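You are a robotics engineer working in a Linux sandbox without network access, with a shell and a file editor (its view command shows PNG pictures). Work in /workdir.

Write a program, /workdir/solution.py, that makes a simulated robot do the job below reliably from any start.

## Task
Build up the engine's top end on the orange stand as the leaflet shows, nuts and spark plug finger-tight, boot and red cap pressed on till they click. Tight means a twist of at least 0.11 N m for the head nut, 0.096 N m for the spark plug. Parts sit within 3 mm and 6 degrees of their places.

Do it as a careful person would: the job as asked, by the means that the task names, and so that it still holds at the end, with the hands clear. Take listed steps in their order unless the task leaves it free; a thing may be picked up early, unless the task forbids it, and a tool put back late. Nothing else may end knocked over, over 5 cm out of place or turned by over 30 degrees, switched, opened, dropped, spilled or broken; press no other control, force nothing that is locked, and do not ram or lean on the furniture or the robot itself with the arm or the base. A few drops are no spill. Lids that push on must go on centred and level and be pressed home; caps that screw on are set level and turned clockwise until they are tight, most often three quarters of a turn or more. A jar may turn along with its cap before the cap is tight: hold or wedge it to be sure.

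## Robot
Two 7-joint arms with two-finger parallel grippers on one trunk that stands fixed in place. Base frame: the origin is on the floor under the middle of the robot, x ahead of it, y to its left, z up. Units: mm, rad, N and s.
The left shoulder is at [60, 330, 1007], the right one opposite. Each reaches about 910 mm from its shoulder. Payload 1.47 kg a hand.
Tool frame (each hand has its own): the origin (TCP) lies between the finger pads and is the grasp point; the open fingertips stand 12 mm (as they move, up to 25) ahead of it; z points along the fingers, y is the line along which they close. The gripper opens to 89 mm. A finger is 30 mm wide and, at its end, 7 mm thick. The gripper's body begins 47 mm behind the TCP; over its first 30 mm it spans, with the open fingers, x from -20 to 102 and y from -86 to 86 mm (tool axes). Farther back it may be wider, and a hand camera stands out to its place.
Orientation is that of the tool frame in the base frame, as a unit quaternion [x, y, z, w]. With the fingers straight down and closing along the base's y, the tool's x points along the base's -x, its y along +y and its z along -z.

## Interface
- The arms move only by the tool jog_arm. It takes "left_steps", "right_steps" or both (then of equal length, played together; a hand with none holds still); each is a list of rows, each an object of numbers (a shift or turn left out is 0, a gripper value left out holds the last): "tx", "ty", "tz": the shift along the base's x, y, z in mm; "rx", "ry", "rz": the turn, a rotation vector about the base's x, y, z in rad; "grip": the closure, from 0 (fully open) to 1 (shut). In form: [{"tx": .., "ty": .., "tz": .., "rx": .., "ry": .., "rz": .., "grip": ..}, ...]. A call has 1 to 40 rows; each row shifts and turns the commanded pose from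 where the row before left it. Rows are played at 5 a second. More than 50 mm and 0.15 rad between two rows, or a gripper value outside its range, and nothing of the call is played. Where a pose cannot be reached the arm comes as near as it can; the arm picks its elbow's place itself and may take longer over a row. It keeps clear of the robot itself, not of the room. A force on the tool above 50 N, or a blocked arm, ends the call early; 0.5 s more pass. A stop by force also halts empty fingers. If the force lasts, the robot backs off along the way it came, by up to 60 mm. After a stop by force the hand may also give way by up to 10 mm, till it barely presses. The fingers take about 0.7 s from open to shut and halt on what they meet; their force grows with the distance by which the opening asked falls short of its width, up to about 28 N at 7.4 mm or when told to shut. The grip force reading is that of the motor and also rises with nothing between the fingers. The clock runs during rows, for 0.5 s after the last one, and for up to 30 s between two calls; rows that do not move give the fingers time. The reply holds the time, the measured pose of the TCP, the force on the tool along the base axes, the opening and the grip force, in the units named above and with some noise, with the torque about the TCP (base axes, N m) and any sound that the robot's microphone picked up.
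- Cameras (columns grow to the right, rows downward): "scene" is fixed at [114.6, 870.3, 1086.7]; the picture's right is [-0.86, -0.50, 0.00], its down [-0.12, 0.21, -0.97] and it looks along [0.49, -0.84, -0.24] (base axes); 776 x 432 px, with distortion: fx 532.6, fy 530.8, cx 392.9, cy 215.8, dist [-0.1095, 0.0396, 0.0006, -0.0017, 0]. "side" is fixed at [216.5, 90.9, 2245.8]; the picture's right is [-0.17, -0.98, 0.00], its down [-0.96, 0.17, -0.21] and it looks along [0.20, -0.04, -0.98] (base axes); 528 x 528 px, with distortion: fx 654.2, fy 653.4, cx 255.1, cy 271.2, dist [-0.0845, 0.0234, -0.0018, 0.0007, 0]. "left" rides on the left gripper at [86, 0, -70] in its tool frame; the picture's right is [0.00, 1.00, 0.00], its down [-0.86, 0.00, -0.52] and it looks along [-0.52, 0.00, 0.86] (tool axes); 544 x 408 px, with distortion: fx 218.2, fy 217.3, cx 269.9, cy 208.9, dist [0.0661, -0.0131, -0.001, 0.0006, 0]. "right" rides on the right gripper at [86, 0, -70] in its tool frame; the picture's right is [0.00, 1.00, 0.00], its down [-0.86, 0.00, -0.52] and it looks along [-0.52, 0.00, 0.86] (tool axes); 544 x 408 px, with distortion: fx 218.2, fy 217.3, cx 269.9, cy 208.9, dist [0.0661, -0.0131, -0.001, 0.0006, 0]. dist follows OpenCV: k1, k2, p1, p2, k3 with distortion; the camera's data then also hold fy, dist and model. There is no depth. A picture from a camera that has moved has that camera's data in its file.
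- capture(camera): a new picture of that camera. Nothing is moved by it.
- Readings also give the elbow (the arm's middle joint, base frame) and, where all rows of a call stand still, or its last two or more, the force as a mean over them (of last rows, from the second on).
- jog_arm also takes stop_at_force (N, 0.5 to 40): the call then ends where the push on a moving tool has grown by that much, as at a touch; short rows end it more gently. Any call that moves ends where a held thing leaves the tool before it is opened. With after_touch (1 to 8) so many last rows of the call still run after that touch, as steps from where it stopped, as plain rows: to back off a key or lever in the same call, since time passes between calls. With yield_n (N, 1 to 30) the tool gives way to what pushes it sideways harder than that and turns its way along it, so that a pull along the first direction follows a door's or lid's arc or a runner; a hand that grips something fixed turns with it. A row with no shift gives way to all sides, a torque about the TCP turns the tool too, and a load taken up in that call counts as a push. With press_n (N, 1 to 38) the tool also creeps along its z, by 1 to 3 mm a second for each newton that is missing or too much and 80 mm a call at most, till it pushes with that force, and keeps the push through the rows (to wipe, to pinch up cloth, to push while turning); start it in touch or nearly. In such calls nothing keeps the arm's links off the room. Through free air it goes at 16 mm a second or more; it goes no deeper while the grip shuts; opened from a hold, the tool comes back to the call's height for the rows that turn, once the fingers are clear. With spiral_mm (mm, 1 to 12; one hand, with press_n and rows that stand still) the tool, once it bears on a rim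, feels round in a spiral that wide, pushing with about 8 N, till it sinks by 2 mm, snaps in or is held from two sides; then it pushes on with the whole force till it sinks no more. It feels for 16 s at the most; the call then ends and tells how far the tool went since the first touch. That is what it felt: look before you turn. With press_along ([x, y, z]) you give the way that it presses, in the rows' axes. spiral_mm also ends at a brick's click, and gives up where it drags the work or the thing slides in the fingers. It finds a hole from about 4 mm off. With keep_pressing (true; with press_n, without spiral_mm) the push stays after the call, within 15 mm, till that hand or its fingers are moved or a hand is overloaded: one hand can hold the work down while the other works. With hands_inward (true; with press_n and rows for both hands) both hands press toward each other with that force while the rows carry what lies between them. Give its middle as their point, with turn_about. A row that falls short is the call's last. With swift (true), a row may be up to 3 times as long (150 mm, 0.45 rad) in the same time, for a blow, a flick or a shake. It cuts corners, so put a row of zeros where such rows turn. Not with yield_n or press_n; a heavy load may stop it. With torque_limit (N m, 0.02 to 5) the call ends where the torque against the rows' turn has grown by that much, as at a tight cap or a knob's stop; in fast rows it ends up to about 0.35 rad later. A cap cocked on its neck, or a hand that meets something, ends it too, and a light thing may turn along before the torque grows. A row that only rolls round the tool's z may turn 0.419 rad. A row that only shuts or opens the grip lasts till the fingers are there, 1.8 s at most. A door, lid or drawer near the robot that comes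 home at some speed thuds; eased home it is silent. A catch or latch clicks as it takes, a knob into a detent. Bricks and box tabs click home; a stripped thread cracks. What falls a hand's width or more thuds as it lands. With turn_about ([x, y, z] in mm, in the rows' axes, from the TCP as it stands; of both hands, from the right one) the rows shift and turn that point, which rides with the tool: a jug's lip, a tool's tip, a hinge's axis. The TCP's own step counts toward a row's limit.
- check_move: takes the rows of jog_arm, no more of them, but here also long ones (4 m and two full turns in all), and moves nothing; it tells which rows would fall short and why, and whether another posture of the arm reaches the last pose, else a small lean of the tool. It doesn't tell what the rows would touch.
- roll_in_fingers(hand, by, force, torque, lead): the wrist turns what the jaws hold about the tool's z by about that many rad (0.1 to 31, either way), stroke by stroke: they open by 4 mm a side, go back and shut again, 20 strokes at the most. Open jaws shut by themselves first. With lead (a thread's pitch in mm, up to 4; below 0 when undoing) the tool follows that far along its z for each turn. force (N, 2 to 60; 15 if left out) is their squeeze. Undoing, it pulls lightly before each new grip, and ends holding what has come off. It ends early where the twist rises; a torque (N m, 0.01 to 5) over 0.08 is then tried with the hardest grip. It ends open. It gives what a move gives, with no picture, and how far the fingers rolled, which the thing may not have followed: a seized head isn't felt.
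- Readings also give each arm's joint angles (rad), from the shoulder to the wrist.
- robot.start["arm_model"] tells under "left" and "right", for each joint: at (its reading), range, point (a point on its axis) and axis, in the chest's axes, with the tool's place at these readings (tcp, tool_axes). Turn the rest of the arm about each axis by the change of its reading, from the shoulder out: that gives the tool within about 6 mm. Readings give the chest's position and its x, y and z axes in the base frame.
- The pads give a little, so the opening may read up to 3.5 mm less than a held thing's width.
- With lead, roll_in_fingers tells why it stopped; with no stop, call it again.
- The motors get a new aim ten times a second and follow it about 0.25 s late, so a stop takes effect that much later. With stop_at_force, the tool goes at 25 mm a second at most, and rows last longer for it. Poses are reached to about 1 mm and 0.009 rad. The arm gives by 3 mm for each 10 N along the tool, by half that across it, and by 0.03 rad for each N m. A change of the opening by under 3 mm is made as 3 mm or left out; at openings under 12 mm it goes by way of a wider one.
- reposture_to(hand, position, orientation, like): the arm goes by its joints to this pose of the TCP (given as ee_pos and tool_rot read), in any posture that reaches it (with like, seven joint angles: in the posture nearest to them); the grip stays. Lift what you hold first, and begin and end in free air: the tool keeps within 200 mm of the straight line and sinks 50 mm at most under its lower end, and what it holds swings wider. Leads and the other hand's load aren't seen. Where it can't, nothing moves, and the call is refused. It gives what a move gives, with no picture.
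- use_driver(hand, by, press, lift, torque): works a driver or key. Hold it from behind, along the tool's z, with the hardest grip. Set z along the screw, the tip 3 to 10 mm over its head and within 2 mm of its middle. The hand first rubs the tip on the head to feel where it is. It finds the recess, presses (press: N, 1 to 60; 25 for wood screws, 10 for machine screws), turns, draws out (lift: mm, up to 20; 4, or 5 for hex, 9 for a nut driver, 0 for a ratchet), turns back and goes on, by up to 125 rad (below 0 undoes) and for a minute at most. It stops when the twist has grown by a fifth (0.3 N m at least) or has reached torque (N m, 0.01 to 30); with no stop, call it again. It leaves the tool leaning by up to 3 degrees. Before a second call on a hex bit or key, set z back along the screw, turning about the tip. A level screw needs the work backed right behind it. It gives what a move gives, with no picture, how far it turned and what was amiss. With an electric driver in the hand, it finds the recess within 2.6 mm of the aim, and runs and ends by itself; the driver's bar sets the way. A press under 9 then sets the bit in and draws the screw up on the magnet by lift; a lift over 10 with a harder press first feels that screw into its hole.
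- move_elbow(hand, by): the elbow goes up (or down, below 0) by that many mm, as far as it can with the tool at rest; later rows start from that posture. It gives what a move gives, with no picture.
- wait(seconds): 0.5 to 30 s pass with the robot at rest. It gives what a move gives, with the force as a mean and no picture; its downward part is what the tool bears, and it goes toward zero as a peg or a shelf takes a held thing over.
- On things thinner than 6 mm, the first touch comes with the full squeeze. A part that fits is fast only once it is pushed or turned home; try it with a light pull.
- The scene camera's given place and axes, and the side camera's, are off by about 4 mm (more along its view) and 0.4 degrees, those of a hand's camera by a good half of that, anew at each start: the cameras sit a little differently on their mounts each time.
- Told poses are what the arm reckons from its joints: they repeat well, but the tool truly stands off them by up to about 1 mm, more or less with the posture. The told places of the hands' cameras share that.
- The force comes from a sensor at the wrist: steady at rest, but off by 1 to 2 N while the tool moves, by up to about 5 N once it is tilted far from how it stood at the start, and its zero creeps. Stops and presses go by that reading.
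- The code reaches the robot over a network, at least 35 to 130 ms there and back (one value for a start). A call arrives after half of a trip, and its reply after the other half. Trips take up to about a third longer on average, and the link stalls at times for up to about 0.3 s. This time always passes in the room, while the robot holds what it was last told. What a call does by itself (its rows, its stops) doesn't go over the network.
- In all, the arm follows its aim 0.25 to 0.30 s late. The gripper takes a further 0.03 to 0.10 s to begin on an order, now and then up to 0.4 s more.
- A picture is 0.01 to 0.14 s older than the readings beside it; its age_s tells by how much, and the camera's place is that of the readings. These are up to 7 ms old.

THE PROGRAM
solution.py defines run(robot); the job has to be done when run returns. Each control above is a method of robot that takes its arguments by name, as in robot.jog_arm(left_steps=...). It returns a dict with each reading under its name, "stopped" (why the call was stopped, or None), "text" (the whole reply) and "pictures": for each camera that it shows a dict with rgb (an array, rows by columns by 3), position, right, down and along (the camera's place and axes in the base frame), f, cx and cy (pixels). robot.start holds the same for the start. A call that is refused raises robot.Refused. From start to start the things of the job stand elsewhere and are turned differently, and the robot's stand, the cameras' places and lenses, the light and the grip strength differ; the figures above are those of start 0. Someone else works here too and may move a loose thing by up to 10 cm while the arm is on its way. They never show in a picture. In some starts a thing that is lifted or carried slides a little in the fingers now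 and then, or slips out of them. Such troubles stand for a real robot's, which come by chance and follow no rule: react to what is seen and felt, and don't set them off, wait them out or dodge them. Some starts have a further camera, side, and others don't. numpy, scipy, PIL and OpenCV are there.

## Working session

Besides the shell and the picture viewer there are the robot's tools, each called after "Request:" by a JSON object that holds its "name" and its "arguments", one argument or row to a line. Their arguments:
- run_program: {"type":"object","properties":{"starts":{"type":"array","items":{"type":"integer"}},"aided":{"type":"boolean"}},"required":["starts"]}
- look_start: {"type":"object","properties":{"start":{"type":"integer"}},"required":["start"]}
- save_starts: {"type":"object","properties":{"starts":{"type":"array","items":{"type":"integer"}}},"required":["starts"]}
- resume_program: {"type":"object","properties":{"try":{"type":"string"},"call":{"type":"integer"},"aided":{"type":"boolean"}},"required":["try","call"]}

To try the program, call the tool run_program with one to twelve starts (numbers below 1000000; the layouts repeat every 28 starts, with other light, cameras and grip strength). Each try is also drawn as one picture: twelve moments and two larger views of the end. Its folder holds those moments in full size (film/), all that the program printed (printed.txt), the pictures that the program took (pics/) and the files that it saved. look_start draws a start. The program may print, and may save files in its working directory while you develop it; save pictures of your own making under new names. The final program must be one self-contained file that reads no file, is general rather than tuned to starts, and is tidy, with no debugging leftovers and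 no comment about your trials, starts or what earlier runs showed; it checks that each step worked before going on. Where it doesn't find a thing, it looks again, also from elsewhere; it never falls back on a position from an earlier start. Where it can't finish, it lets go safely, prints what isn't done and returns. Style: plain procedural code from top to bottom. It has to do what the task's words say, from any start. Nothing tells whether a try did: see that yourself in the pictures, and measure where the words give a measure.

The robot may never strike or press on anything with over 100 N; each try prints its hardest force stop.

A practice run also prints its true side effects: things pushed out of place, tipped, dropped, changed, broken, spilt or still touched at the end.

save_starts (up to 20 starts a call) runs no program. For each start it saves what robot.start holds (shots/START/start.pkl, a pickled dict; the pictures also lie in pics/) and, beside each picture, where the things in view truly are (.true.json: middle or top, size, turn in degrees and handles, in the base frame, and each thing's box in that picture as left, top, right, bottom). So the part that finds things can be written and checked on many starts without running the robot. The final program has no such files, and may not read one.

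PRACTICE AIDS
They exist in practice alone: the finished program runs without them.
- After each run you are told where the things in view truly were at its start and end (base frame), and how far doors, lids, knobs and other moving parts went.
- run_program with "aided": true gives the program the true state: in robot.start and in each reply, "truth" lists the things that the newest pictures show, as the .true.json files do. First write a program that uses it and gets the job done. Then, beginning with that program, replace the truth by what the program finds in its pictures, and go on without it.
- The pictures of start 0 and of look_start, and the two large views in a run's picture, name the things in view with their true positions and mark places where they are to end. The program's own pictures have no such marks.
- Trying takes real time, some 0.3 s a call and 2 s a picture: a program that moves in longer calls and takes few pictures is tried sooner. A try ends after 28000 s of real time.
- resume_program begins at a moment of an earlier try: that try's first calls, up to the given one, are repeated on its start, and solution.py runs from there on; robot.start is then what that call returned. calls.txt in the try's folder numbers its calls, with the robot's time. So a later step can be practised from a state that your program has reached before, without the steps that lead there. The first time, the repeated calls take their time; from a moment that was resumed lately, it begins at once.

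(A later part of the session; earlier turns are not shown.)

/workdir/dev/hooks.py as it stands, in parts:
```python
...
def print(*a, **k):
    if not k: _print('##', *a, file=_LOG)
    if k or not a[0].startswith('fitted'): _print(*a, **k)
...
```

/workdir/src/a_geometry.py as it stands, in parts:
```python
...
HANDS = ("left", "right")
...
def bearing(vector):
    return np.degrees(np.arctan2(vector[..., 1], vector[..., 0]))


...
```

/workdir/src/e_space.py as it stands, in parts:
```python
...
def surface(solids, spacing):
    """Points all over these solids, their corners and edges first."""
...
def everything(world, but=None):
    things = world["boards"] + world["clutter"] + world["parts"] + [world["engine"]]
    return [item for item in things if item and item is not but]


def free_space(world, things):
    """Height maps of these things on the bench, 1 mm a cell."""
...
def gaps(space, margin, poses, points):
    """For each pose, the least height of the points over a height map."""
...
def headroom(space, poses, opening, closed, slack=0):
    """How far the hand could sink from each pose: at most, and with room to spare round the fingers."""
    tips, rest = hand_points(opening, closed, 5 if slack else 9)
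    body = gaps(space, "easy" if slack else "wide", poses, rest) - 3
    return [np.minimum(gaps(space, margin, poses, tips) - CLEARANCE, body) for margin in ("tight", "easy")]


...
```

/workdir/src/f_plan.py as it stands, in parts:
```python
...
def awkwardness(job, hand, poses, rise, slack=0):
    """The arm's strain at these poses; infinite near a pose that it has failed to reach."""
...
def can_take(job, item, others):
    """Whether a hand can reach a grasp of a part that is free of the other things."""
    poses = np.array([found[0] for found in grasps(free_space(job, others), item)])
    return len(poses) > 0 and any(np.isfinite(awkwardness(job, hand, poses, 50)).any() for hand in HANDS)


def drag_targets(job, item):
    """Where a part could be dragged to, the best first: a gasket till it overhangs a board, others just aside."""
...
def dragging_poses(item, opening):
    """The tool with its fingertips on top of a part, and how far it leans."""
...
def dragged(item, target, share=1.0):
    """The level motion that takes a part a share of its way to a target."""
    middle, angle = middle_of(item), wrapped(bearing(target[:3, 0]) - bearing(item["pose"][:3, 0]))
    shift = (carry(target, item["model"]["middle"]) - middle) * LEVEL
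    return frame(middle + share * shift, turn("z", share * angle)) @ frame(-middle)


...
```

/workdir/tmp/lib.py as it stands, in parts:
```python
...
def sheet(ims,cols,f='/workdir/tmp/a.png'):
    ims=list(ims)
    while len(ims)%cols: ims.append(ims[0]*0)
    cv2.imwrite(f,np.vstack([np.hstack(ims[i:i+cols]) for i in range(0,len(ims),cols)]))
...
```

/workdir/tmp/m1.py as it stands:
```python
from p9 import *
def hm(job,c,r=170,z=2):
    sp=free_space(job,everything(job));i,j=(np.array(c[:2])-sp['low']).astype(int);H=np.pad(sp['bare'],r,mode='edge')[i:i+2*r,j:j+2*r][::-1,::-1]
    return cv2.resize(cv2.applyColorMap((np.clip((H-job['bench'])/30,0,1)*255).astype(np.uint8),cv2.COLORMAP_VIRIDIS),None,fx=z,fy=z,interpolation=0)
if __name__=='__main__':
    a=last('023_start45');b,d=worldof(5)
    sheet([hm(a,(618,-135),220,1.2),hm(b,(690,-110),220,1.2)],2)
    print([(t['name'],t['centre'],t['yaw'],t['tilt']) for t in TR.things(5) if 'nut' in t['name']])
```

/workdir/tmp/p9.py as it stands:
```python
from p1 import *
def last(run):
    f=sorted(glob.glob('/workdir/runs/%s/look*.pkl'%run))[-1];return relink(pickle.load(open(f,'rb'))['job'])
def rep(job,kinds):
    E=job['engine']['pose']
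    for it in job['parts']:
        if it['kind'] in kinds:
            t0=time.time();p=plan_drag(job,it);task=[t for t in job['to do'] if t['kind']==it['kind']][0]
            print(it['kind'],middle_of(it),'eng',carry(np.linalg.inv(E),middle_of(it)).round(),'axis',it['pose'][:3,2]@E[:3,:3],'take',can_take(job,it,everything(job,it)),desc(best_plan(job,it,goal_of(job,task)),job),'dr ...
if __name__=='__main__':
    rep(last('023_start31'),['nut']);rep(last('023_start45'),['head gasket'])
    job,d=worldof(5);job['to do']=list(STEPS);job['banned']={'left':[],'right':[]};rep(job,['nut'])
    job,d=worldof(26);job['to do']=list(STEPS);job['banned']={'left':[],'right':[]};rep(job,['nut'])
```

Request:
{"name": "run_program", "arguments": {
  "starts": [61,82,66,59,67,57,51,55],
  "aided": true
}}

```text
start 61: the program ran to its end; ended at 1374 s after 1056 calls; force stops 0; side effects: none; picture: runs/024_start61/film.png
truly, at the start (base frame, mm): crankcase middle [700.0, 93.0, 823.0], turned 94.0 degrees; base gasket middle [815.0, 417.0, 758.0], turned -90.0 degrees; cylinder barrel middle [690.0, 507.0, 777.0], turned 164.0 degrees; hollow dowel middle [775.0, 341.0, 757.0], turned -163.0 degrees; hollow dowel middle [608.0, 351.0, 757.0], turned 180.0 degrees; hollow dowel middle [629.0, 208.0, 757.0], turned 122.0 degrees; hollow dowel middle [728.0, 418.0, 757.0], turned -139.0 degrees; head gasket middle [784.0, -337.0, 750.0], turned 70.0 degrees; cylinder head middle [812.0, -112.0, 762.0], turned -90.0 degrees; copper washer middle [705.0, -82.0, 758.0], turned -90.0 degrees; copper washer middle [705.0, -142.0, 758.0], turned -90.0 degrees; copper washer middle [705.0, -202.0, 758.0], turned -90.0 degrees; copper washer middle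 [705.0, -262.0, 758.0], turned -90.0 degrees; head nut middle [761.0, -25.0, 753.0], turned 3.0 degrees; head nut middle [581.0, -215.0, 746.0], turned -178.0 degrees; head nut middle [665.0, -317.0, 755.0], turned -131.0 degrees
truly, at the end (base frame, mm): crankcase middle [677.0, 96.0, 823.0], turned 95.0 degrees; base gasket middle [661.0, 95.0, 817.0], turned -84.0 degrees; cylinder barrel middle [660.0, 101.0, 847.0], turned 95.0 degrees; hollow dowel middle [691.0, 130.0, 877.0], turned 85.0 degrees; hollow dowel middle [691.0, 130.0, 816.0], turned -140.0 degrees; hollow dowel middle [632.0, 60.0, 877.0], turned -179.0 degrees; head gasket middle [661.0, 95.0, 878.0], turned -175.0 degrees; cylinder head middle [661.0, 95.0, 892.0], turned -85.0 degrees; copper washer middle [691.0, 129.0, 894.0], turned -156.0 degrees; copper washer middle [627.0, 124.0, 894.0], turned -43.0 degrees; copper washer middle [633.0, 60.0, 894.0], turned -9.0 degrees; copper washer middle [697.0, 66.0, 894.0], turned 16.0 degrees; head nut middle [758.0, -16.0, 746.0], turned 142.0 degrees; head nut middle [627.0, 124.0, 916.0], turned -175.0 degrees; head nut middle [632.0, 60.0, 916.0], turned 124.0 degrees; head nut middle [691.0, 129.0, 916.0], turned 125.0 degrees
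the arm fell short of its pose; trying again
the nut can't be taken as it lies; trying again
stopped: the nut couldn't be fitted
not done: nut, plug, boot

start 82: the program ran to its end; ended at 889 s after 550 calls; force stops 0; side effects: none; picture: runs/024_start82/film.png
truly, at the start (base frame, mm): crankcase middle [706.0, 136.0, 823.0], turned 6.0 degrees; base gasket middle [759.0, 477.0, 758.0], turned -177.0 degrees; cylinder barrel middle [760.0, 345.0, 779.0], turned -89.0 degrees; hollow dowel middle [675.0, 450.0, 757.0], turned -166.0 degrees; hollow dowel middle [638.0, 352.0, 757.0], turned -171.0 degrees; hollow dowel middle [628.0, 531.0, 757.0], turned 149.0 degrees; hollow dowel middle [633.0, 476.0, 757.0], turned -148.0 degrees; head gasket middle [740.0, -242.0, 755.0], turned -113.0 degrees; cylinder head middle [755.0, -98.0, 762.0], turned 82.0 degrees; copper washer middle [650.0, -36.0, 758.0], turned -89.0 degrees; copper washer middle [651.0, -96.0, 758.0], turned -89.0 degrees; copper washer middle [652.0, -156.0, 758.0], turned -89.0 degrees; copper washer middle [653.0, -216.0, 758.0], turned -89.0 degrees; head nut middle [539.0, 154.0, 746.0], turned 117.0 degrees; head nut middle [594.0, -308.0, 746.0], turned -93.0 degrees; head nut middle [618.0, -245.0, 755.0], turned 158.0 degrees
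truly, at the end (base frame, mm): crankcase middle [686.0, 146.0, 823.0], turned 6.0 degrees; base gasket middle [685.0, 161.0, 817.0], turned -173.0 degrees; cylinder barrel middle [691.0, 162.0, 847.0], turned 7.0 degrees; hollow dowel middle [649.0, 189.0, 816.0], turned -161.0 degrees; hollow dowel middle [649.0, 190.0, 877.0], turned -162.0 degrees; hollow dowel middle [720.0, 133.0, 877.0], turned 40.0 degrees; hollow dowel middle [720.0, 133.0, 816.0], turned 173.0 degrees; head gasket middle [685.0, 162.0, 878.0], turned -84.0 degrees; cylinder head middle [685.0, 162.0, 892.0], turned 6.0 degrees; copper washer middle [720.0, 133.0, 894.0], turned -35.0 degrees; copper washer middle [649.0, 190.0, 894.0], turned -28.0 degrees; copper washer middle [713.0, 197.0, 894.0], turned -50.0 degrees; copper washer middle [656.0, 126.0, 894.0], turned -47.0 degrees; head nut middle [656.0, 126.0, 916.0], turned 67.0 degrees; head nut middle [713.0, 196.0, 916.0], turned -156.0 degrees; head nut middle [720.0, 133.0, 916.0], turned 142.0 degrees
the dowel slipped out of the fingers; trying again
the barrel slipped out of the fingers; trying again

start 66: the program ran to its end; ended at 354 s after 226 calls; force stops 0; side effects: none; picture: runs/024_start66/film.png
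truly, at the start (base frame, mm): crankcase middle [673.0, 133.0, 823.0], turned 98.0 degrees; base gasket middle [741.0, 446.0, 755.0], turned 58.0 degrees; cylinder barrel middle [762.0, 316.0, 779.0], turned -90.0 degrees; hollow dowel middle [533.0, 288.0, 748.0], turned -161.0 degrees; hollow dowel middle [692.0, 532.0, 757.0], turned 67.0 degrees; hollow dowel middle [647.0, 525.0, 757.0], turned 16.0 degrees; hollow dowel middle [592.0, 248.0, 757.0], turned 19.0 degrees; head gasket middle [714.0, -226.0, 756.0], turned 11.0 degrees; cylinder head middle [748.0, -66.0, 762.0], turned 101.0 degrees; copper washer middle [653.0, -44.0, 758.0], turned -89.0 degrees; copper washer middle [654.0, -104.0, 758.0], turned -89.0 degrees; copper washer middle [655.0, -164.0, 758.0], turned -89.0 degrees; copper washer middle [656.0, -224.0, 758.0], turned -89.0 degrees; head nut middle [809.0, 98.0, 746.0], turned -105.0 degrees; head nut middle [563.0, -81.0, 755.0], turned -55.0 degrees; head nut middle [559.0, -164.0, 755.0], turned -119.0 degrees
truly, at the end (base frame, mm): crankcase middle [673.0, 133.0, 823.0], turned 98.0 degrees; base gasket middle [657.0, 132.0, 817.0], turned -82.0 degrees; cylinder barrel middle [762.0, 316.0, 779.0], turned -90.0 degrees; hollow dowel middle [533.0, 288.0, 748.0], turned -161.0 degrees; hollow dowel middle [692.0, 532.0, 757.0], turned 67.0 degrees; hollow dowel middle [631.0, 95.0, 816.0], turned -3.0 degrees; hollow dowel middle [685.0, 168.0, 816.0], turned 61.0 degrees; head gasket middle [714.0, -226.0, 756.0], turned 11.0 degrees; cylinder head middle [748.0, -66.0, 762.0], turned 101.0 degrees; copper washer middle [653.0, -44.0, 758.0], turned -89.0 degrees; copper washer middle [654.0, -104.0, 758.0], turned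 -89.0 degrees; copper washer middle [655.0, -164.0, 758.0], turned -89.0 degrees; copper washer middle [656.0, -224.0, 758.0], turned -89.0 degrees; head nut middle [809.0, 98.0, 746.0], turned -105.0 degrees; head nut middle [563.0, -81.0, 755.0], turned -55.0 degrees; head nut middle [559.0, -164.0, 755.0], turned -119.0 degrees
the base gasket slipped out of the fingers; trying again
stopped: no base gasket can be found
not done: base gasket, barrel, dowel, dowel, head gasket, head, washer, washer, washer, washer, nut, nut, nut, nut, plug, boot

start 59: the program ran to its end; ended at 939 s after 633 calls; force stops 0; side effects: none; picture: runs/024_start59/film.png
truly, at the start (base frame, mm): crankcase middle [707.0, 79.0, 823.0], turned 169.0 degrees; base gasket middle [592.0, 500.0, 748.0], turned 78.0 degrees; cylinder barrel middle [712.0, 266.0, 779.0], turned -90.0 degrees; hollow dowel middle [481.0, 399.0, 748.0], turned 171.0 degrees; hollow dowel middle [545.0, 261.0, 757.0], turned 16.0 degrees; hollow dowel middle [645.0, 380.0, 757.0], turned 127.0 degrees; hollow dowel middle [531.0, 206.0, 757.0], turned 41.0 degrees; head gasket middle [736.0, -333.0, 751.0], turned 21.0 degrees; cylinder head middle [712.0, -112.0, 762.0], turned -90.0 degrees; copper washer middle [605.0, -82.0, 758.0], turned -90.0 degrees; copper washer middle [605.0, -142.0, 758.0], turned -90.0 degrees; copper washer middle [605.0, -202.0, 758.0], turned -90.0 degrees; copper washer middle [605.0, -262.0, 758.0], turned -90.0 degrees; head nut middle [544.0, 46.0, 746.0], turned -56.0 degrees; head nut middle [515.0, -122.0, 755.0], turned 2.0 degrees; head nut middle [569.0, -285.0, 755.0], turned -74.0 degrees
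truly, at the end (base frame, mm): crankcase middle [664.0, 97.0, 823.0], turned 167.0 degrees; base gasket middle [661.0, 82.0, 817.0], turned -12.0 degrees; cylinder barrel middle [655.0, 84.0, 847.0], turned 167.0 degrees; hollow dowel middle [637.0, 121.0, 816.0], turned 122.0 degrees; head gasket middle [662.0, 83.0, 878.0], turned 167.0 degrees; cylinder head middle [662.0, 82.0, 892.0], turned -13.0 degrees; copper washer middle [637.0, 120.0, 894.0], turned -105.0 degrees; copper washer middle [686.0, 44.0, 894.0], turned -57.0 degrees; copper washer middle [624.0, 58.0, 894.0], turned -116.0 degrees; copper washer middle [700.0, 107.0, 894.0], turned -7.0 degrees; head nut middle [623.0, 58.0, 916.0], turned 62.0 degrees; head nut middle [637.0, 120.0, 916.0], turned 49.0 degrees; head nut middle [685.0, 44.0, 916.0], turned 137.0 degrees; head nut middle [699.0, 107.0, 916.0], turned -117.0 degrees; spark plug middle [662.0, 82.0, 923.0], turned 46.0 degrees; plug boot middle [662.0, 82.0, 946.0], turned 162.0 degrees
the nut can't be taken as it lies; trying again
the nut slipped out of the fingers; trying again
the arm fell short of its pose; trying again

start 67: the program ran to its end; ended at 856 s after 567 calls; force stops 0; side effects: none; picture: runs/024_start67/film.png
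truly, at the start (base frame, mm): crankcase middle [716.0, 75.0, 823.0], turned -97.0 degrees; base gasket middle [639.0, 421.0, 756.0], turned -174.0 degrees; cylinder barrel middle [695.0, 313.0, 779.0], turned -1.0 degrees; hollow dowel middle [494.0, 437.0, 757.0], turned -117.0 degrees; hollow dowel middle [632.0, 185.0, 748.0], turned -174.0 degrees; hollow dowel middle [688.0, 511.0, 746.0], turned 3.0 degrees; hollow dowel middle [753.0, 215.0, 757.0], turned 133.0 degrees; head gasket middle [757.0, -328.0, 751.0], turned 163.0 degrees; cylinder head middle [710.0, -122.0, 762.0], turned -144.0 degrees; copper washer middle [598.0, -82.0, 758.0], turned -89.0 degrees; copper washer middle [599.0, -142.0, 758.0], turned -89.0 degrees; copper washer middle [600.0, -202.0, 758.0], turned -89.0 degrees; copper washer middle [602.0, -262.0, 758.0], turned -89.0 degrees; head nut middle [556.0, 120.0, 746.0], turned -63.0 degrees; head nut middle [560.0, -150.0, 755.0], turned 87.0 degrees; head nut middle [515.0, -262.0, 755.0], turned -84.0 degrees
truly, at the end (base frame, mm): crankcase middle [647.0, 92.0, 823.0], turned -97.0 degrees; base gasket middle [661.0, 90.0, 817.0], turned 174.0 degrees; cylinder barrel middle [660.0, 84.0, 847.0], turned -96.0 degrees; hollow dowel middle [697.0, 119.0, 816.0], turned -174.0 degrees; hollow dowel middle [697.0, 118.0, 877.0], turned 137.0 degrees; head gasket middle [662.0, 90.0, 878.0], turned -96.0 degrees; cylinder head middle [662.0, 91.0, 892.0], turned -97.0 degrees; copper washer middle [627.0, 62.0, 894.0], turned 23.0 degrees; copper washer middle [697.0, 119.0, 894.0], turned -82.0 degrees; copper washer middle [634.0, 126.0, 894.0], turned -119.0 degrees; copper washer middle [690.0, 55.0, 894.0], turned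 -51.0 degrees; head nut middle [626.0, 62.0, 916.0], turned 127.0 degrees; head nut middle [697.0, 118.0, 916.0], turned 23.0 degrees; head nut middle [633.0, 126.0, 916.0], turned 97.0 degrees; head nut middle [690.0, 55.0, 916.0], turned 143.0 degrees; spark plug middle [662.0, 91.0, 923.0], turned 68.0 degrees
the fingers didn't get hold of the base gasket; trying again
the dowel isn't where it was seen; trying again
the nut can't be taken as it lies; trying again

start 57: the program ran to its end; ended at 823 s after 555 calls; force stops 0; side effects: none; picture: runs/024_start57/film.png
truly, at the start (base frame, mm): crankcase middle [722.0, 19.0, 823.0], turned -93.0 degrees; base gasket middle [740.0, 363.0, 757.0], turned -16.0 degrees; cylinder barrel middle [762.0, 216.0, 779.0], turned -90.0 degrees; hollow dowel middle [666.0, 451.0, 748.0], turned -157.0 degrees; hollow dowel middle [617.0, 270.0, 757.0], turned 41.0 degrees; hollow dowel middle [543.0, 190.0, 757.0], turned -106.0 degrees; hollow dowel middle [608.0, 87.0, 748.0], turned 27.0 degrees; head gasket middle [773.0, -363.0, 754.0], turned -42.0 degrees; cylinder head middle [746.0, -193.0, 762.0], turned 102.0 degrees; copper washer middle [663.0, -133.0, 758.0], turned -91.0 degrees; copper washer middle [662.0, -193.0, 758.0], turned -91.0 degrees; copper washer middle [661.0, -253.0, 758.0], turned -91.0 degrees; copper washer middle [661.0, -313.0, 758.0], turned -91.0 degrees; head nut middle [533.0, 15.0, 746.0], turned 96.0 degrees; head nut middle [574.0, -162.0, 755.0], turned -141.0 degrees; head nut middle [657.0, -422.0, 746.0], turned 11.0 degrees
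truly, at the end (base frame, mm): crankcase middle [627.0, 50.0, 823.0], turned -93.0 degrees; base gasket middle [643.0, 49.0, 817.0], turned -3.0 degrees; cylinder barrel middle [642.0, 44.0, 847.0], turned -94.0 degrees; hollow dowel middle [609.0, 19.0, 877.0], turned -75.0 degrees; hollow dowel middle [677.0, 79.0, 816.0], turned 48.0 degrees; head gasket middle [643.0, 50.0, 878.0], turned -4.0 degrees; cylinder head middle [643.0, 49.0, 892.0], turned 87.0 degrees; copper washer middle [609.0, 19.0, 894.0], turned -7.0 degrees; copper washer middle [677.0, 79.0, 894.0], turned -95.0 degrees; copper washer middle [673.0, 16.0, 894.0], turned -94.0 degrees; copper washer middle [613.0, 83.0, 894.0], turned -73.0 degrees; head nut middle [676.0, 79.0, 916.0], turned 77.0 degrees; head nut middle [612.0, 83.0, 916.0], turned 105.0 degrees; head nut middle [609.0, 19.0, 916.0], turned -62.0 degrees; head nut middle [673.0, 15.0, 916.0], turned 146.0 degrees; spark plug middle [643.0, 49.0, 923.0], turned 71.0 degrees
the washer isn't seen in its place; trying again

start 51: the program ran to its end; ended at 467 s after 272 calls; force stops 0; side effects: none; picture: runs/024_start51/film.png
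truly, at the start (base frame, mm): crankcase middle [760.0, 91.0, 823.0], turned -91.0 degrees; base gasket middle [690.0, 455.0, 754.0], turned -145.0 degrees; cylinder barrel middle [826.0, 242.0, 779.0], turned -172.0 degrees; hollow dowel middle [649.0, 229.0, 757.0], turned 91.0 degrees; hollow dowel middle [623.0, 316.0, 757.0], turned -142.0 degrees; hollow dowel middle [591.0, 197.0, 757.0], turned 48.0 degrees; hollow dowel middle [618.0, 369.0, 757.0], turned 157.0 degrees; head gasket middle [775.0, -312.0, 754.0], turned -33.0 degrees; cylinder head middle [744.0, -135.0, 762.0], turned -88.0 degrees; copper washer middle [655.0, -82.0, 758.0], turned -90.0 degrees; copper washer middle [655.0, -142.0, 758.0], turned -90.0 degrees; copper washer middle [655.0, -202.0, 758.0], turned -90.0 degrees; copper washer middle [655.0, -262.0, 758.0], turned -90.0 degrees; head nut middle [765.0, -52.0, 755.0], turned 15.0 degrees; head nut middle [526.0, -293.0, 746.0], turned -150.0 degrees; head nut middle [669.0, -315.0, 755.0], turned -110.0 degrees
truly, at the end (base frame, mm): crankcase middle [643.0, -17.0, 823.0], turned -90.0 degrees; base gasket middle [658.0, -17.0, 817.0], turned -90.0 degrees; cylinder barrel middle [826.0, 242.0, 779.0], turned -172.0 degrees; hollow dowel middle [649.0, 229.0, 757.0], turned 91.0 degrees; hollow dowel middle [690.0, 15.0, 816.0], turned -145.0 degrees; hollow dowel middle [591.0, 197.0, 757.0], turned 48.0 degrees; hollow dowel middle [626.0, -50.0, 816.0], turned 169.0 degrees; head gasket middle [775.0, -373.0, 754.0], turned -33.0 degrees; cylinder head middle [744.0, -195.0, 762.0], turned -88.0 degrees; copper washer middle [656.0, -141.0, 758.0], turned -90.0 degrees; copper washer middle [656.0, -201.0,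 758.0], turned -90.0 degrees; copper washer middle [655.0, -261.0, 758.0], turned -90.0 degrees; copper washer middle [655.0, -321.0, 758.0], turned -91.0 degrees; head nut middle [765.0, -113.0, 755.0], turned 15.0 degrees; head nut middle [526.0, -293.0, 746.0], turned -150.0 degrees; head nut middle [669.0, -375.0, 755.0], turned -111.0 degrees
the base gasket isn't seen in its place; trying again
the base gasket isn't where it was seen; trying again
stopped: no base gasket can be found
not done: base gasket, barrel, dowel, dowel, head gasket, head, washer, washer, washer, washer, nut, nut, nut, nut, plug, boot

start 55: the program ran to its end; ended at 1139 s after 723 calls; force stops 0; side effects: none; picture: runs/024_start55/film.png
truly, at the start (base frame, mm): crankcase middle [686.0, 37.0, 823.0], turned 92.0 degrees; base gasket middle [767.0, 402.0, 758.0], turned 177.0 degrees; cylinder barrel middle [759.0, 244.0, 779.0], turned -3.0 degrees; hollow dowel middle [669.0, 433.0, 757.0], turned 7.0 degrees; hollow dowel middle [567.0, 311.0, 757.0], turned 36.0 degrees; hollow dowel middle [622.0, 393.0, 757.0], turned 122.0 degrees; hollow dowel middle [553.0, 225.0, 757.0], turned -30.0 degrees; head gasket middle [675.0, -313.0, 759.0], turned 30.0 degrees; cylinder head middle [762.0, -162.0, 762.0], turned -90.0 degrees; copper washer middle [655.0, -132.0, 758.0], turned -90.0 degrees; copper washer middle [655.0, -192.0, 758.0], turned -90.0 degrees; copper washer middle [655.0, -252.0, 758.0], turned -90.0 degrees; copper washer middle [655.0, -312.0, 758.0], turned -90.0 degrees; head nut middle [734.0, -53.0, 746.0], turned -175.0 degrees; head nut middle [593.0, -281.0, 755.0], turned 83.0 degrees; head nut middle [812.0, -327.0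, 755.0], turned -11.0 degrees
truly, at the end (base frame, mm): crankcase middle [658.0, 52.0, 823.0], turned 94.0 degrees; base gasket middle [644.0, 52.0, 817.0], turned -176.0 degrees; cylinder barrel middle [643.0, 58.0, 847.0], turned 94.0 degrees; hollow dowel middle [672.0, 86.0, 877.0], turned -74.0 degrees; hollow dowel middle [673.0, 86.0, 816.0], turned 83.0 degrees; hollow dowel middle [614.0, 17.0, 816.0], turned 83.0 degrees; hollow dowel middle [613.0, 17.0, 877.0], turned 61.0 degrees; head gasket middle [643.0, 52.0, 878.0], turned 4.0 degrees; cylinder head middle [642.0, 52.0, 892.0], turned -86.0 degrees; copper washer middle [672.0, 85.0, 894.0], turned -143.0 degrees; copper washer middle [613.0, 17.0, 894.0], turned 180.0 degrees; copper washer middle [608.0, 81.0, 894.0], turned 45.0 degrees; copper washer middle [677.0, 22.0, 894.0], turned -23.0 degrees; head nut middle [672.0, 86.0, 916.0], turned -114.0 degrees; head nut middle [609.0, 81.0, 916.0], turned 108.0 degrees; head nut middle [677.0, 22.0, 916.0], turned 154.0 degrees
the nut can't be taken as it lies; trying again
the nut can't be taken as it lies; trying again
the nut can't be taken as it lies; trying again
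the nut can't be taken as it lies; trying again
```

```bash
cd /workdir/tmp; W=200 ./lg 024_start51 | head -70
```

```text
 SURVEY [775.2 89.9 740.2] az-91.3 tilt0.0 68.0
 SLIDE_STAND
 .101 l j17 [775.2 91.2 871.8] ln20 tw18 F [1.8, 0.1, 0.9] Mz -0.06 op 62.0 @17: FORCE
 STEP 0 cap t 109.5 real 219
#14 again cap 0.95 [567.1 447. 756.] az2.2 tilt0.0 d [-0.6 0.5 0.3]
#15 again cap 0.92 [567.4 447.2 756.] az-4.5 tilt0.0 d [0.3 0.2 0.]
#16 load 0.59/0.77/0.77 d [0. -0. -0.9] a7.5 [591.8 104.6 830.5]
#17 load 0.74/0.77/0.78 d [-0. 0.3 -0.1] a0.4 [592.1 104.6 830.5]
 lower to 829.6
 .134 l j4 [589.4 105.1 831.8] ln7 tw22 F [0.2, 0.0, 0.6] Mz -0.02 op 30.8 @4: FORCE
 .141 l j3 [590.1 105. 828.8] ln6 tw22 F [0.2, 0.6, 0.7] Mz -0.02 op 30.8 went [0.8, 0.0, -1.8] | heard: snap | @3: SANK
 lowered True
#18 seen cap ['0.97/1.00', '0.95/1.00'] [-0.1 0. 0.2] az-0.1 tilt0.5
## fitted: cap
 STEP 1 dowel t 143.4 real 276
#19 again dowel 0.60 [618.5 368.9 757.2] az-0.5 tilt0.0 d [0.3 0. 0.] T[618. 369. 757.] y157 t0
#20 again dowel 0.45 [618.8 369. 757.2] az-0.8 tilt0.0 d [0.3 0.1 -0.] T[618. 369. 757.] y157 t0
#21 load 0.19/0.23/0.14 d [0. 0. 0.] a0.0 [632.4 72.3 923.7] T[632. 72. 924.] y-173 t0
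 lower to 835.2 drop 28.0
 .162 l j20 [632.2 72.6 927.9] ln0 tw53 F [1.4, 0.0, -0.6] Mz -0.01 op 12.0 @5: FORCE
 .163 l j17 [632.1 72.6 926.] ln1 tw54 F [1.6, 0.2, -0.4] Mz -0.01 op 12.0 @3: FORCE
 .165 l j16 [632.2 72.6 913.3] ln0 tw53 F [1.8, 0.7, -0.6] Mz -0.01 op 12.0 @6: FORCE
 .166 l j13 [632.2 72.5 905.] ln0 tw53 F [1.0, 0.6, -0.2] Mz -0.01 op 12.0 @4: FORCE
 .168 l j11 [632. 72.6 900.4] ln0 tw53 F [1.4, 0.7, -0.7] Mz -0.01 op 12.0 @4: FORCE
 .169 l j10 [632. 72.6 897.4] ln0 tw54 F [1.1, 0.5, -0.5] Mz -0.01 op 12.0 @3: FORCE
 .170 l j9 [632.1 72.5 893.] ln0 tw54 F [1.9, 0.1, -0.8] Mz -0.01 op 12.0 @3: FORCE
 .172 l j8 [632.2 72.4 889.7] ln0 tw54 F [1.7, 0.0, -0.8] Mz -0.01 op 12.0 @3: FORCE
 .173 l j7 [631.8 72.7 888.1] ln0 tw53 F [2.1, -0.1, -0.8] Mz -0.01 op 12.0 @3: FORCE
 .174 l j7 [632. 72.4 883.8] ln0 tw53 F [1.3, 0.5, -0.4] Mz -0.01 op 12.0 @3: FORCE
 .176 l j6 [632. 72.4 875.8] ln0 tw53 F [1.2, 0.5, 0.0] Mz -0.01 op 12.0 @5: FORCE
 .177 l j4 [632.2 72.6 867.9] ln0 tw53 F [1.5, 0.5, -0.7] Mz -0.02 op 12.0 @4: FORCE
 .178 l j2 [632.1 72.8 865.5] ln0 tw53 F [3.4, 0.5, 1.0] Mz -0.01 op 12.0 
 .179 l j1 [632. 72.5 862.5] ln0 tw53 F [3.4, 0.3, 0.8] Mz -0.01 op 12.0 
 lowered True
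#22 seen dowel ['0.78/0.96', '0.79/0.94'] [0. 0. 0.] az0.0 tilt0.0 T[632. 73. 816.] y165 t0
## fitted: dowel
 STEP 2 dowel t 181.7 real 341
#23 again dowel 0.56 [623.2 316.7 757.2] az-0.5 tilt0.0 d [-0.3 0.6 -0.3] T[623. 316. 757.] y-142 t0
#24 again dowel 0.44 [623.7 316.3 757.2] az0.2 tilt0.0 d [0.5 -0.3 -0.] T[623. 316. 757.] y-142 t0
#25 load 0.21/0.27/0.21 d [0. 0. 0.] a0.0 [698. 135.6 923.9] T[697. 135. 924.] y-112 t0
 lower to 834.3 drop 28.9
 .202 l j19 [693.1 131.4 914.8] ln0 tw61 F [1.5, 0.3, -0.6] Mz -0.01 op 12.0 @8: FORCE
 .203 l j13 [693.1 131.7 910.5] ln0 tw61 F [1.3, 0.2, -0.5] Mz -0.01 op 12.0 @3: FORCE
 .205 l j12 [693. 131.2 896.2] ln0 tw61 F [1.4, 0.3, -0.7] Mz -0.02 op 12.0 @6: FORCE
 .206 l j9 [693.1 131.7 893.4] ln0 tw61 F [1.8, 0.3, -0.7] Mz -0.02 op 12.0 @3: FORCE
 .208 l j8 [693. 131.2 890.8] ln0 tw61 F [1.9, 0.3, -0.7] Mz -0.01 op 12.0 @3: FORCE
 .209 l j7 [693. 131.9 885.4] ln0 tw61 F [1.2, 0.2, -0.6] Mz -0.01 op 12.0 @3: FORCE
 .210 l j6 [693. 131.6 880.2] ln0 tw61 F [2.6, 1.0, -0.9] Mz -0.02 op 12.0 @4: FORCE
 .212 l j5 [693.1 131.3 867.7] ln0 tw61 F [1.8, 0.2, -0.8] Mz -0.02 op 12.0 @5: FORCE
 .213 l j2 [693. 131.1 863.5] ln0 tw61 F [2.8, 0.4, -0.1] Mz -0.02 op 12.0 
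 lowered True
#26 seen dowel ['0.83/0.84', '0.84/0.78'] [0. 0. 0.] az0.0 tilt0.0 T[697. 136. 816.] y-141 t0
## fitted: dowel
 STEP 3 base gasket t 216.1 real 397
#27 again base gasket 0.88 [690.5 454.7 754.5] az125.2 tilt4.8 d [-0.1 -0.1 -0.2] T[690. 455. 754.] y-145 t5
#28 again base gasket 0.88 [690.4 454.7 754.5] az125.1 tilt4.8 d [-0.1 -0. -0.] T[690. 455. 754.] y-145 t5
#29 load 0.74/0.74/0.74 d [-0.6 0.5 -0.3] a0.6 [663.5 103.9 917.8] T[663. 104. 917.] y-91 t0
 lower to 837.9 drop 45.6
 .239 l j13 [665.5 136.3 885.8] ln0 tw16 F [0.5, 0.2, 0.2] Mz -0.01 op 20.0 @13: FORCE
 .240 l j1 [665.6 136.3 885.7] ln0 tw16 F [-0.8, 0.6, 2.9] Mz -0.02 op 20.0 
 .246 l j3 [662.6 135.8 885.7] ln0 tw17 F [1.6, -0.1, 0.6] Mz -0.02 op 20.0 went [-3.2, -0.7, -0.1] | @3: SANK
 lowered True
#30 seen base gasket ['0.71/0.66', '0.64/0.68'] [0.1 -0.6 3.1] az1.2 tilt5.8 T[664. 104. 821.] y-89 t6
#31 seen base gasket ['0.65/0.66', '0.62/0.68'] [-0. -0.6 2.8] az0.9 tilt5.5 T[664. 104. 821.] y-89 t6
#32 seen base gasket ['0.67/0.67', '0.64/0.68'] [0.1 -0.7 2.8] az1.2 tilt5.4 T[664. 104. 821.] y-89 t6
## the base gasket isn't seen in its place; trying again
 plan base gasket None
 MAKE_ROOM
 SET_ASIDE
 plan base gasket None
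```

View /workdir/runs/024_start51/film.png

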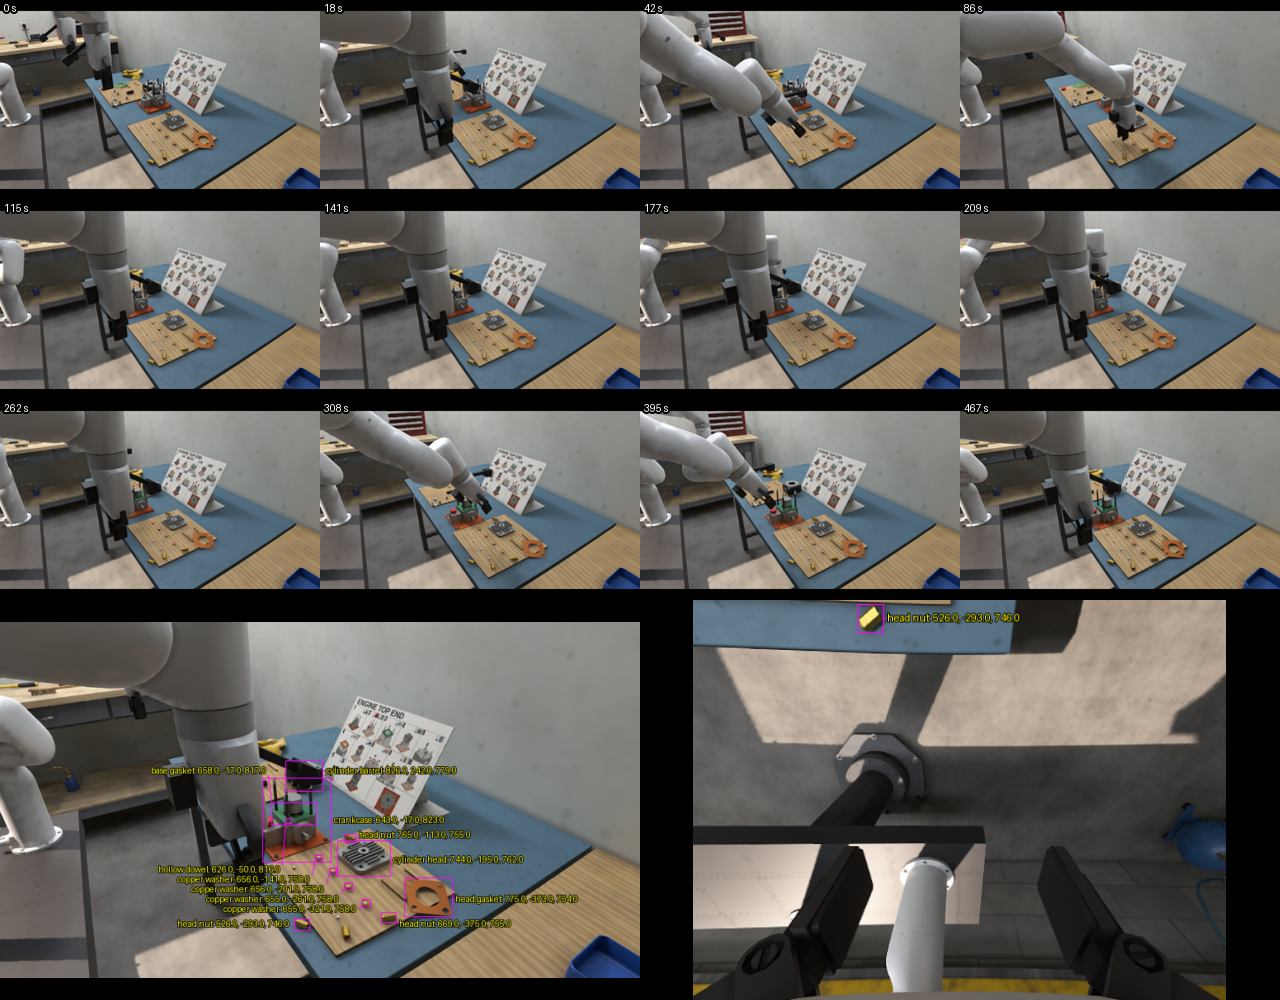

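```bash
cd /workdir/tmp; sed -n '/isn.t seen in its place/,$p' ../runs/024_start51/log.txt | sed -E 's/ J \[[^]]*\]//; s/ +/ /g' | cut -c1-190 | head -60
```

```text
## the base gasket isn't seen in its place; trying again
 plan base gasket None
 MAKE_ROOM
 SET_ASIDE
 plan base gasket None
 plan base gasket None
 .262 l j12 [601. 111.5 955.3] ln31 tw11 F [0.5, 0.0, -0.3] Mz -0.02 op 88.4 
 look 33 ['look_again']
 again base gasket 0.82 [665.1 102.6 820.1] az-89.1 tilt4.3 d [ 1.9 -0.8 0.4] T[664. 104. 821.] y-89 t6
 plan base gasket None
 MAKE_ROOM
 SET_ASIDE
 plan base gasket None
 plan base gasket None
 DRAG
 .268 l j11 [664.2 100.2 891. ] ln4 tw22 F [0.6, 0.1, -0.2] Mz -0.01 op 61.6 
 look 34 ['look_again']
 again base gasket 0.49 [663.6 103.7 820.6] az-89.9 tilt4.4 d [-1.5 1. 0.5] T[664. 104. 821.] y-89 t6
 .269 l j2 [663.4 102.5 857.4] ln4 tw22 F [0.5, -0.2, 0.2] Mz -0.01 op 61.6 
 .271 l j5 [663.6 101.9 843.5] ln4 tw22 F [0.8, 0.0, 0.3] Mz 0.0 op 61.6 stopped in row 5 (left hand): FORCE
 .276 l j22 [654.5 -31.6 844.5] ln5 tw33 F [0.1, 18.0, 4.1] Mz 0.2 op 64.8 
 .278 l j4 [648. -45.2 893.2] ln4 tw33 F [0.4, -0.1, 0.0] Mz -0.02 op 62.0 
 look 35 ['look_again']
## the base gasket isn't where it was seen; trying again
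 search {'base gasket': 1}
 .281 l j11 [812.1 151.3 976.5] ln31 tw7 F [0.6, 0.2, -0.3] Mz -0.03 op 88.8 
 look 36 ['sweep']
 .284 l j8 [816.3 317.7 941.4] ln31 tw0 F [0.6, -0.1, -0.2] Mz -0.01 op 88.8 
 look 37 ['sweep']
 .286 l j9 [817.2 513. 940. ] ln31 tw-7 F [0.5, 0.0, -0.3] Mz -0.01 op 88.8 
 look 38 ['sweep']
 .289 l j9 [606.7 510.9 941.4] ln31 tw-10 F [0.3, 0.0, -0.2] Mz -0.02 op 88.8 
 look 39 ['sweep']
 .292 l j9 [606.9 316.6 941.2] ln31 tw1 F [0.5, 0.2, -0.3] Mz -0.02 op 88.8 
 look 40 ['sweep']
 .295 l j8 [627.3 153.1 975.5] ln31 tw9 F [0.6, 0.1, -0.3] Mz -0.03 op 88.8 
 look 41 ['sweep']
 .298 l j12 [ 389.7 399.3 1026.6] ln1 tw-12 F [0.7, -0.1, -0.2] Mz -0.02 op 88.8 
 .302 r j17 [817.8 -28.4 941.9] ln31 tw-11 F [-0.3, -0.2, 0.1] Mz -0.02 op 88.8 
 look 42 ['sweep']
 .305 r j9 [ 815.8 -226. 940.4] ln31 tw-4 F [-0.2, -0.2, -0.1] Mz -0.01 op 88.8 
 look 43 ['sweep']
 .308 r j9 [ 607.4 -227.1 941.1] ln31 tw-6 F [0.0, -0.3, 0.0] Mz -0.01 op 88.8 
 look 44 ['sweep']
 .311 r j9 [608.4 -31.1 941.1] ln31 tw-15 F [-0.4, -0.5, 0.0] Mz 0.0 op 88.8 
 look 45 ['sweep']
 .332 r j14 [ 389.9 -401. 1027. ] ln0 tw12 F [-0.1, 0.1, -0.2] Mz 0.0 op 88.8 
 .336 l j15 [701.9 25.1 995.9] ln31 tw13 F [0.4, 0.2, -0.3] Mz -0.03 op 88.8 
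 look 46 ['sweep']
 .338 l j8 [706.5 191.1 961.7] ln31 tw6 F [0.4, 0.1, -0.3] Mz -0.02 op 88.8 
 look 47 ['sweep']
 .341 l j9 [706.4 386.5 960.8] ln31 tw-3 F [0.6, 0.0, -0.4] Mz -0.01 op 88.8 
 look 48 ['sweep']
 .344 l j9 [497.1 384.8 961.2] ln31 tw-4 F [0.5, 0.0, -0.4] Mz -0.01 op 88.8 
 look 49 ['sweep']
 .347 l j9 [497.2 191.8 961.5] ln31 tw9 F [0.5, 0.0, -0.5] Mz -0.02 op 88.8 
 look 50 ['sweep']
 .349 l j8 [517.5 27.7 996.7] ln31 tw17 F [0.5, 0.1, -0.5] Mz -0.03 op 88.8 
 look 51 ['sweep']
 .353 l j13 [ 389.8 399.9 1026.6] ln0 tw-12 F [0.5, -0.2, -0.2] Mz -0.01 op 88.8 
```

```bash
cd /workdir/tmp; W=150 ./lg 024_start61 "STEP 13 " | grep -v "^ engine\|lower\|plan nut None" | awk 'NR<=62' ; W=150 ./lg 024_start61 "STEP 16 " | grep -v "^ engine\|lower\|plan nut None" | sort | uniq -c | sort -rn | head -8
```

```text
 STEP 13 nut t 523.8 real 940
#73 again nut 0.92 [669.8 -283.1 755.8] az-99.8 tilt90.0 d [0.6 0.4 -0.] T[665. -317. 755.] y-131 t90
#74 again nut 0.87 [669.6 -283.4 755.7] az-99.0 tilt90.0 d [-0.2 -0.4 -0.] T[665. -317. 755.] y-131 t90
#75 load 0.64/0.66/0.41 d [-0.1 -0. -0.1] a0.5 [689.7 129. 929.4] T[761. -25. 753.] y4 t59
 .549 r j4 [673.2 116.9 924.] ln82 tw-1 F [0.7, 0.2, 0.7] Mz 0.06 op 14.9 @4: FORCE
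## fitted: nut
 STEP 14 nut t 551.1 real 991
#76 again nut 0.89 [664. -317.2 757.7] az139.6 tilt88.1 d [-0.2 1.2 0.1] T[665. -317. 755.] y-131 t90
#77 again nut 0.81 [663.9 -317.7 755.7] az139.7 tilt90.0 d [-0.1 -0.5 -1.9] T[665. -317. 755.] y-131 t90
#78 load 0.70/0.70/0.40 d [-0.2 0.2 -0.1] a0.5 [631.9 60. 928.8] T[632. 61. 928.] y124 t0
 .576 r j4 [616. 49. 921.2] ln90 tw0 F [0.6, 0.6, 0.6] Mz 0.0 op 14.9 @4: FORCE
## fitted: nut
 STEP 15 nut t 578.8 real 1039
 MAKE_ROOM
 SET_ASIDE
 SET_ASIDE
 LAY_DOWN
#81 again nut 0.94 [670. -113.3 755.8] az31.4 tilt90.0 d [0. -0.3 -0.] T[670. -113. 755.] y122 t90
#82 again nut 0.92 [670.2 -113.2 755.9] az31.7 tilt85.9 d [0.2 0.1 0.2] T[670. -113. 755.] y122 t90
#83 load 0.74/0.64/0.63 d [0.1 -0. 0.1] a0.3 [626.9 122.1 929.6] T[627. 122. 929.] y-175 t4
 .624 r j4 [611.7 113. 921.4] ln86 tw-4 F [0.6, 0.4, 1.4] Mz 0.04 op 14.9 @4: FORCE
## fitted: nut
 STEP 16 nut t 626.3 real 1115
 MAKE_ROOM
 SET_ASIDE
#84 again nut 0.91 [760.8 -26.2 751.1] az-87.5 tilt57.7 d [0. -0.2 0.1] T[761. -25. 753.] y4 t59
 MAKE_ROOM
 SET_ASIDE
 DRAG
 .638 r j5 [760.9 -26.3 791.9] ln30 tw7 F [1.0, 0.4, 1.1] Mz 0.03 op 4.7 @5: FORCE
#87 again nut 0.94 [758.4 -17. 747.1] az-126.1 tilt81.5 d [3.7 3.9 -6.9] T[758. -16. 746.] y142 t90
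## the nut can't be taken as it lies; trying again
 MAKE_ROOM
 SET_ASIDE
#88 again nut 0.95 [758. -17.1 745.4] az-126.9 tilt81.4 d [-0.4 -0.1 -1.7] T[758. -16. 746.] y142 t90
 MAKE_ROOM
 SET_ASIDE
 DRAG
 search {}
 MAKE_ROOM
 SET_ASIDE
 DRAG
 search {}
 MAKE_ROOM
 SET_ASIDE
 DRAG
 search {}
 MAKE_ROOM
 SET_ASIDE
 DRAG
 search {}
 search {}
 MAKE_ROOM
 SET_ASIDE
 DRAG
 search {}
 MAKE_ROOM
 SET_ASIDE
 DRAG
 search {}
 MAKE_ROOM
 SET_ASIDE
     19  SET_ASIDE
     19  MAKE_ROOM
     18  search {}
     17  DRAG
      1 #88 again nut 0.95 [758. -17.1 745.4] az-126.9 tilt81.4 d [-0.4 -0.1 -1.7] T[758. -16. 746.] y142 t90
      1 #87 again nut 0.94 [758.4 -17. 747.1] az-126.1 tilt81.5 d [3.7 3.9 -6.9] T[758. -16. 746.] y142 t90
      1 #84 again nut 0.91 [760.8 -26.2 751.1] az-87.5 tilt57.7 d [0. -0.2 0.1] T[761. -25. 753.] y4 t59
      1 ## the nut can't be taken as it lies; trying again
```

```bash
cd /workdir/tmp; export OMP_NUM_THREADS=1; cat > p10.py <<'EOF'
from m1 import *
job=last('024_start61');item=[i for i in job['parts'] if i['kind']=='nut'][0]
kind, others = item["kind"], everything(job, item);space=free_space(job,others);points=surface(item['model']['solids'],3)
poses,leans=dragging_poses(item,4);ok=headroom(space,poses,4,4)[0]>-1;print(item['pose'],ok.sum())
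for h in HANDS: c=awkwardness(job,h,poses,50);print(h,[(l,round(bearing(p[:3,2])),round(x,1),o) for p,l,x,o in zip(poses,leans,c,ok) if x<99])
for target in drag_targets(job,item)[:24]:
    way = np.array([dragged(item, target, share) @ item["pose"] for share in np.linspace(0, 1, 25)])
    room = gaps(space, "bare", way, points);ends = dragged(item, target) @ poses
    print((target-item['pose'])[:3,3].round(),room[0].round(1),room.min().round(1),(headroom(space,ends,4,4)[0]>-1).sum(),can_take(job, dict(item, pose=target), others),end=' | ')
sheet([hm(job,(720,0),130,2)],1)
EOF
python p10.py
```

```text
[[  0.41   0.69  -0.59 766.15]
 [ -0.46  -0.41  -0.79  -6.24]
 [ -0.79   0.6    0.15 743.32]
 [  0.     0.     0.     1.  ]] 37
left [(np.int64(30), 0, np.float64(0.0), np.True_), (np.int64(45), 0, np.float64(0.1), np.True_), (np.int64(45), 30, np.float64(0.4), np.True_), (np.int64(30), -60, np.float64(0.1), np.False_), (np.int64(45), -60, np.float64(0.2), np.False_), (np.int64(30), -30, np.float64(0.0), np.False_), (np.int64(45), -30, np.float64(0.0), np.False_)]
right [(np.int64(15), 0, np.float64(0.7), np.True_), (np.int64(30), 0, np.float64(0.0), np.True_), (np.int64(45), 0, np.float64(0.1), np.True_), (np.int64(15), 30, np.float64(0.5), np.True_), (np.int64(30), 30, np.float64(0.0), np.True_), (np.int64(45), 30, np.float64(0.0), np.True_), (np.int64(30), 60, np.float64(0.1), np.True_), (np.int64(45), 60, np.float64(0.2), np.True_), (np.int64(45), 90, np.float64(1.0), np.True_), (np.int64(30), -30, np.float64(0.3), np.False_), (np.int64(45), -30, np.float64(0.3), np.False_)]
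[-40.   0.   0.] -3.8 -3.8 27 False | [-70.   0.   0.] -3.8 -3.8 20 False | [-35.  20.   0.] -3.8 -3.8 9 False | [-35. -20.   0.] -3.8 -11.0 38 False | [-61.  35.  12.] -3.8 -15.8 0 True | [-61. -35.   9.] -3.8 -12.6 34 True | [-20. -35.   9.] -3.8 -12.5 42 True | [-20.  35.  12.] -3.8 -15.8 7 True | [-35. -61.   9.] -3.8 -12.6 32 False | [-35.  61.  12.] -3.8 -15.8 0 False | [  0. -40.   9.] -3.8 -12.5 44 False | [ 0. 40.  0.] -3.8 -14.5 15 False | [20. 35.  0.] -3.8 -3.8 34 False | [ 20. -35.   9.] -3.8 -12.5 46 False | [  0. -70.   9.] -3.8 -12.6 47 True | [ 0. 70.  0.] -3.8 -14.5 4 False | [ 35. -20.   0.] -3.8 -10.9 46 False | [35. 20.  0.] -3.8 -3.8 40 False | [40.  0.  0.] -3.8 -3.8 45 False | [35. 61.  0.] -3.8 -3.8 32 False | [ 35. -61.   9.] -3.8 -12.5 46 False | [ 61. -35.   9.] -3.8 -12.5 45 False | [61. 35.  0.] -3.8 -3.8 43 False | [70.  0.  0.] -3.8 -3.8 45 False | 
```

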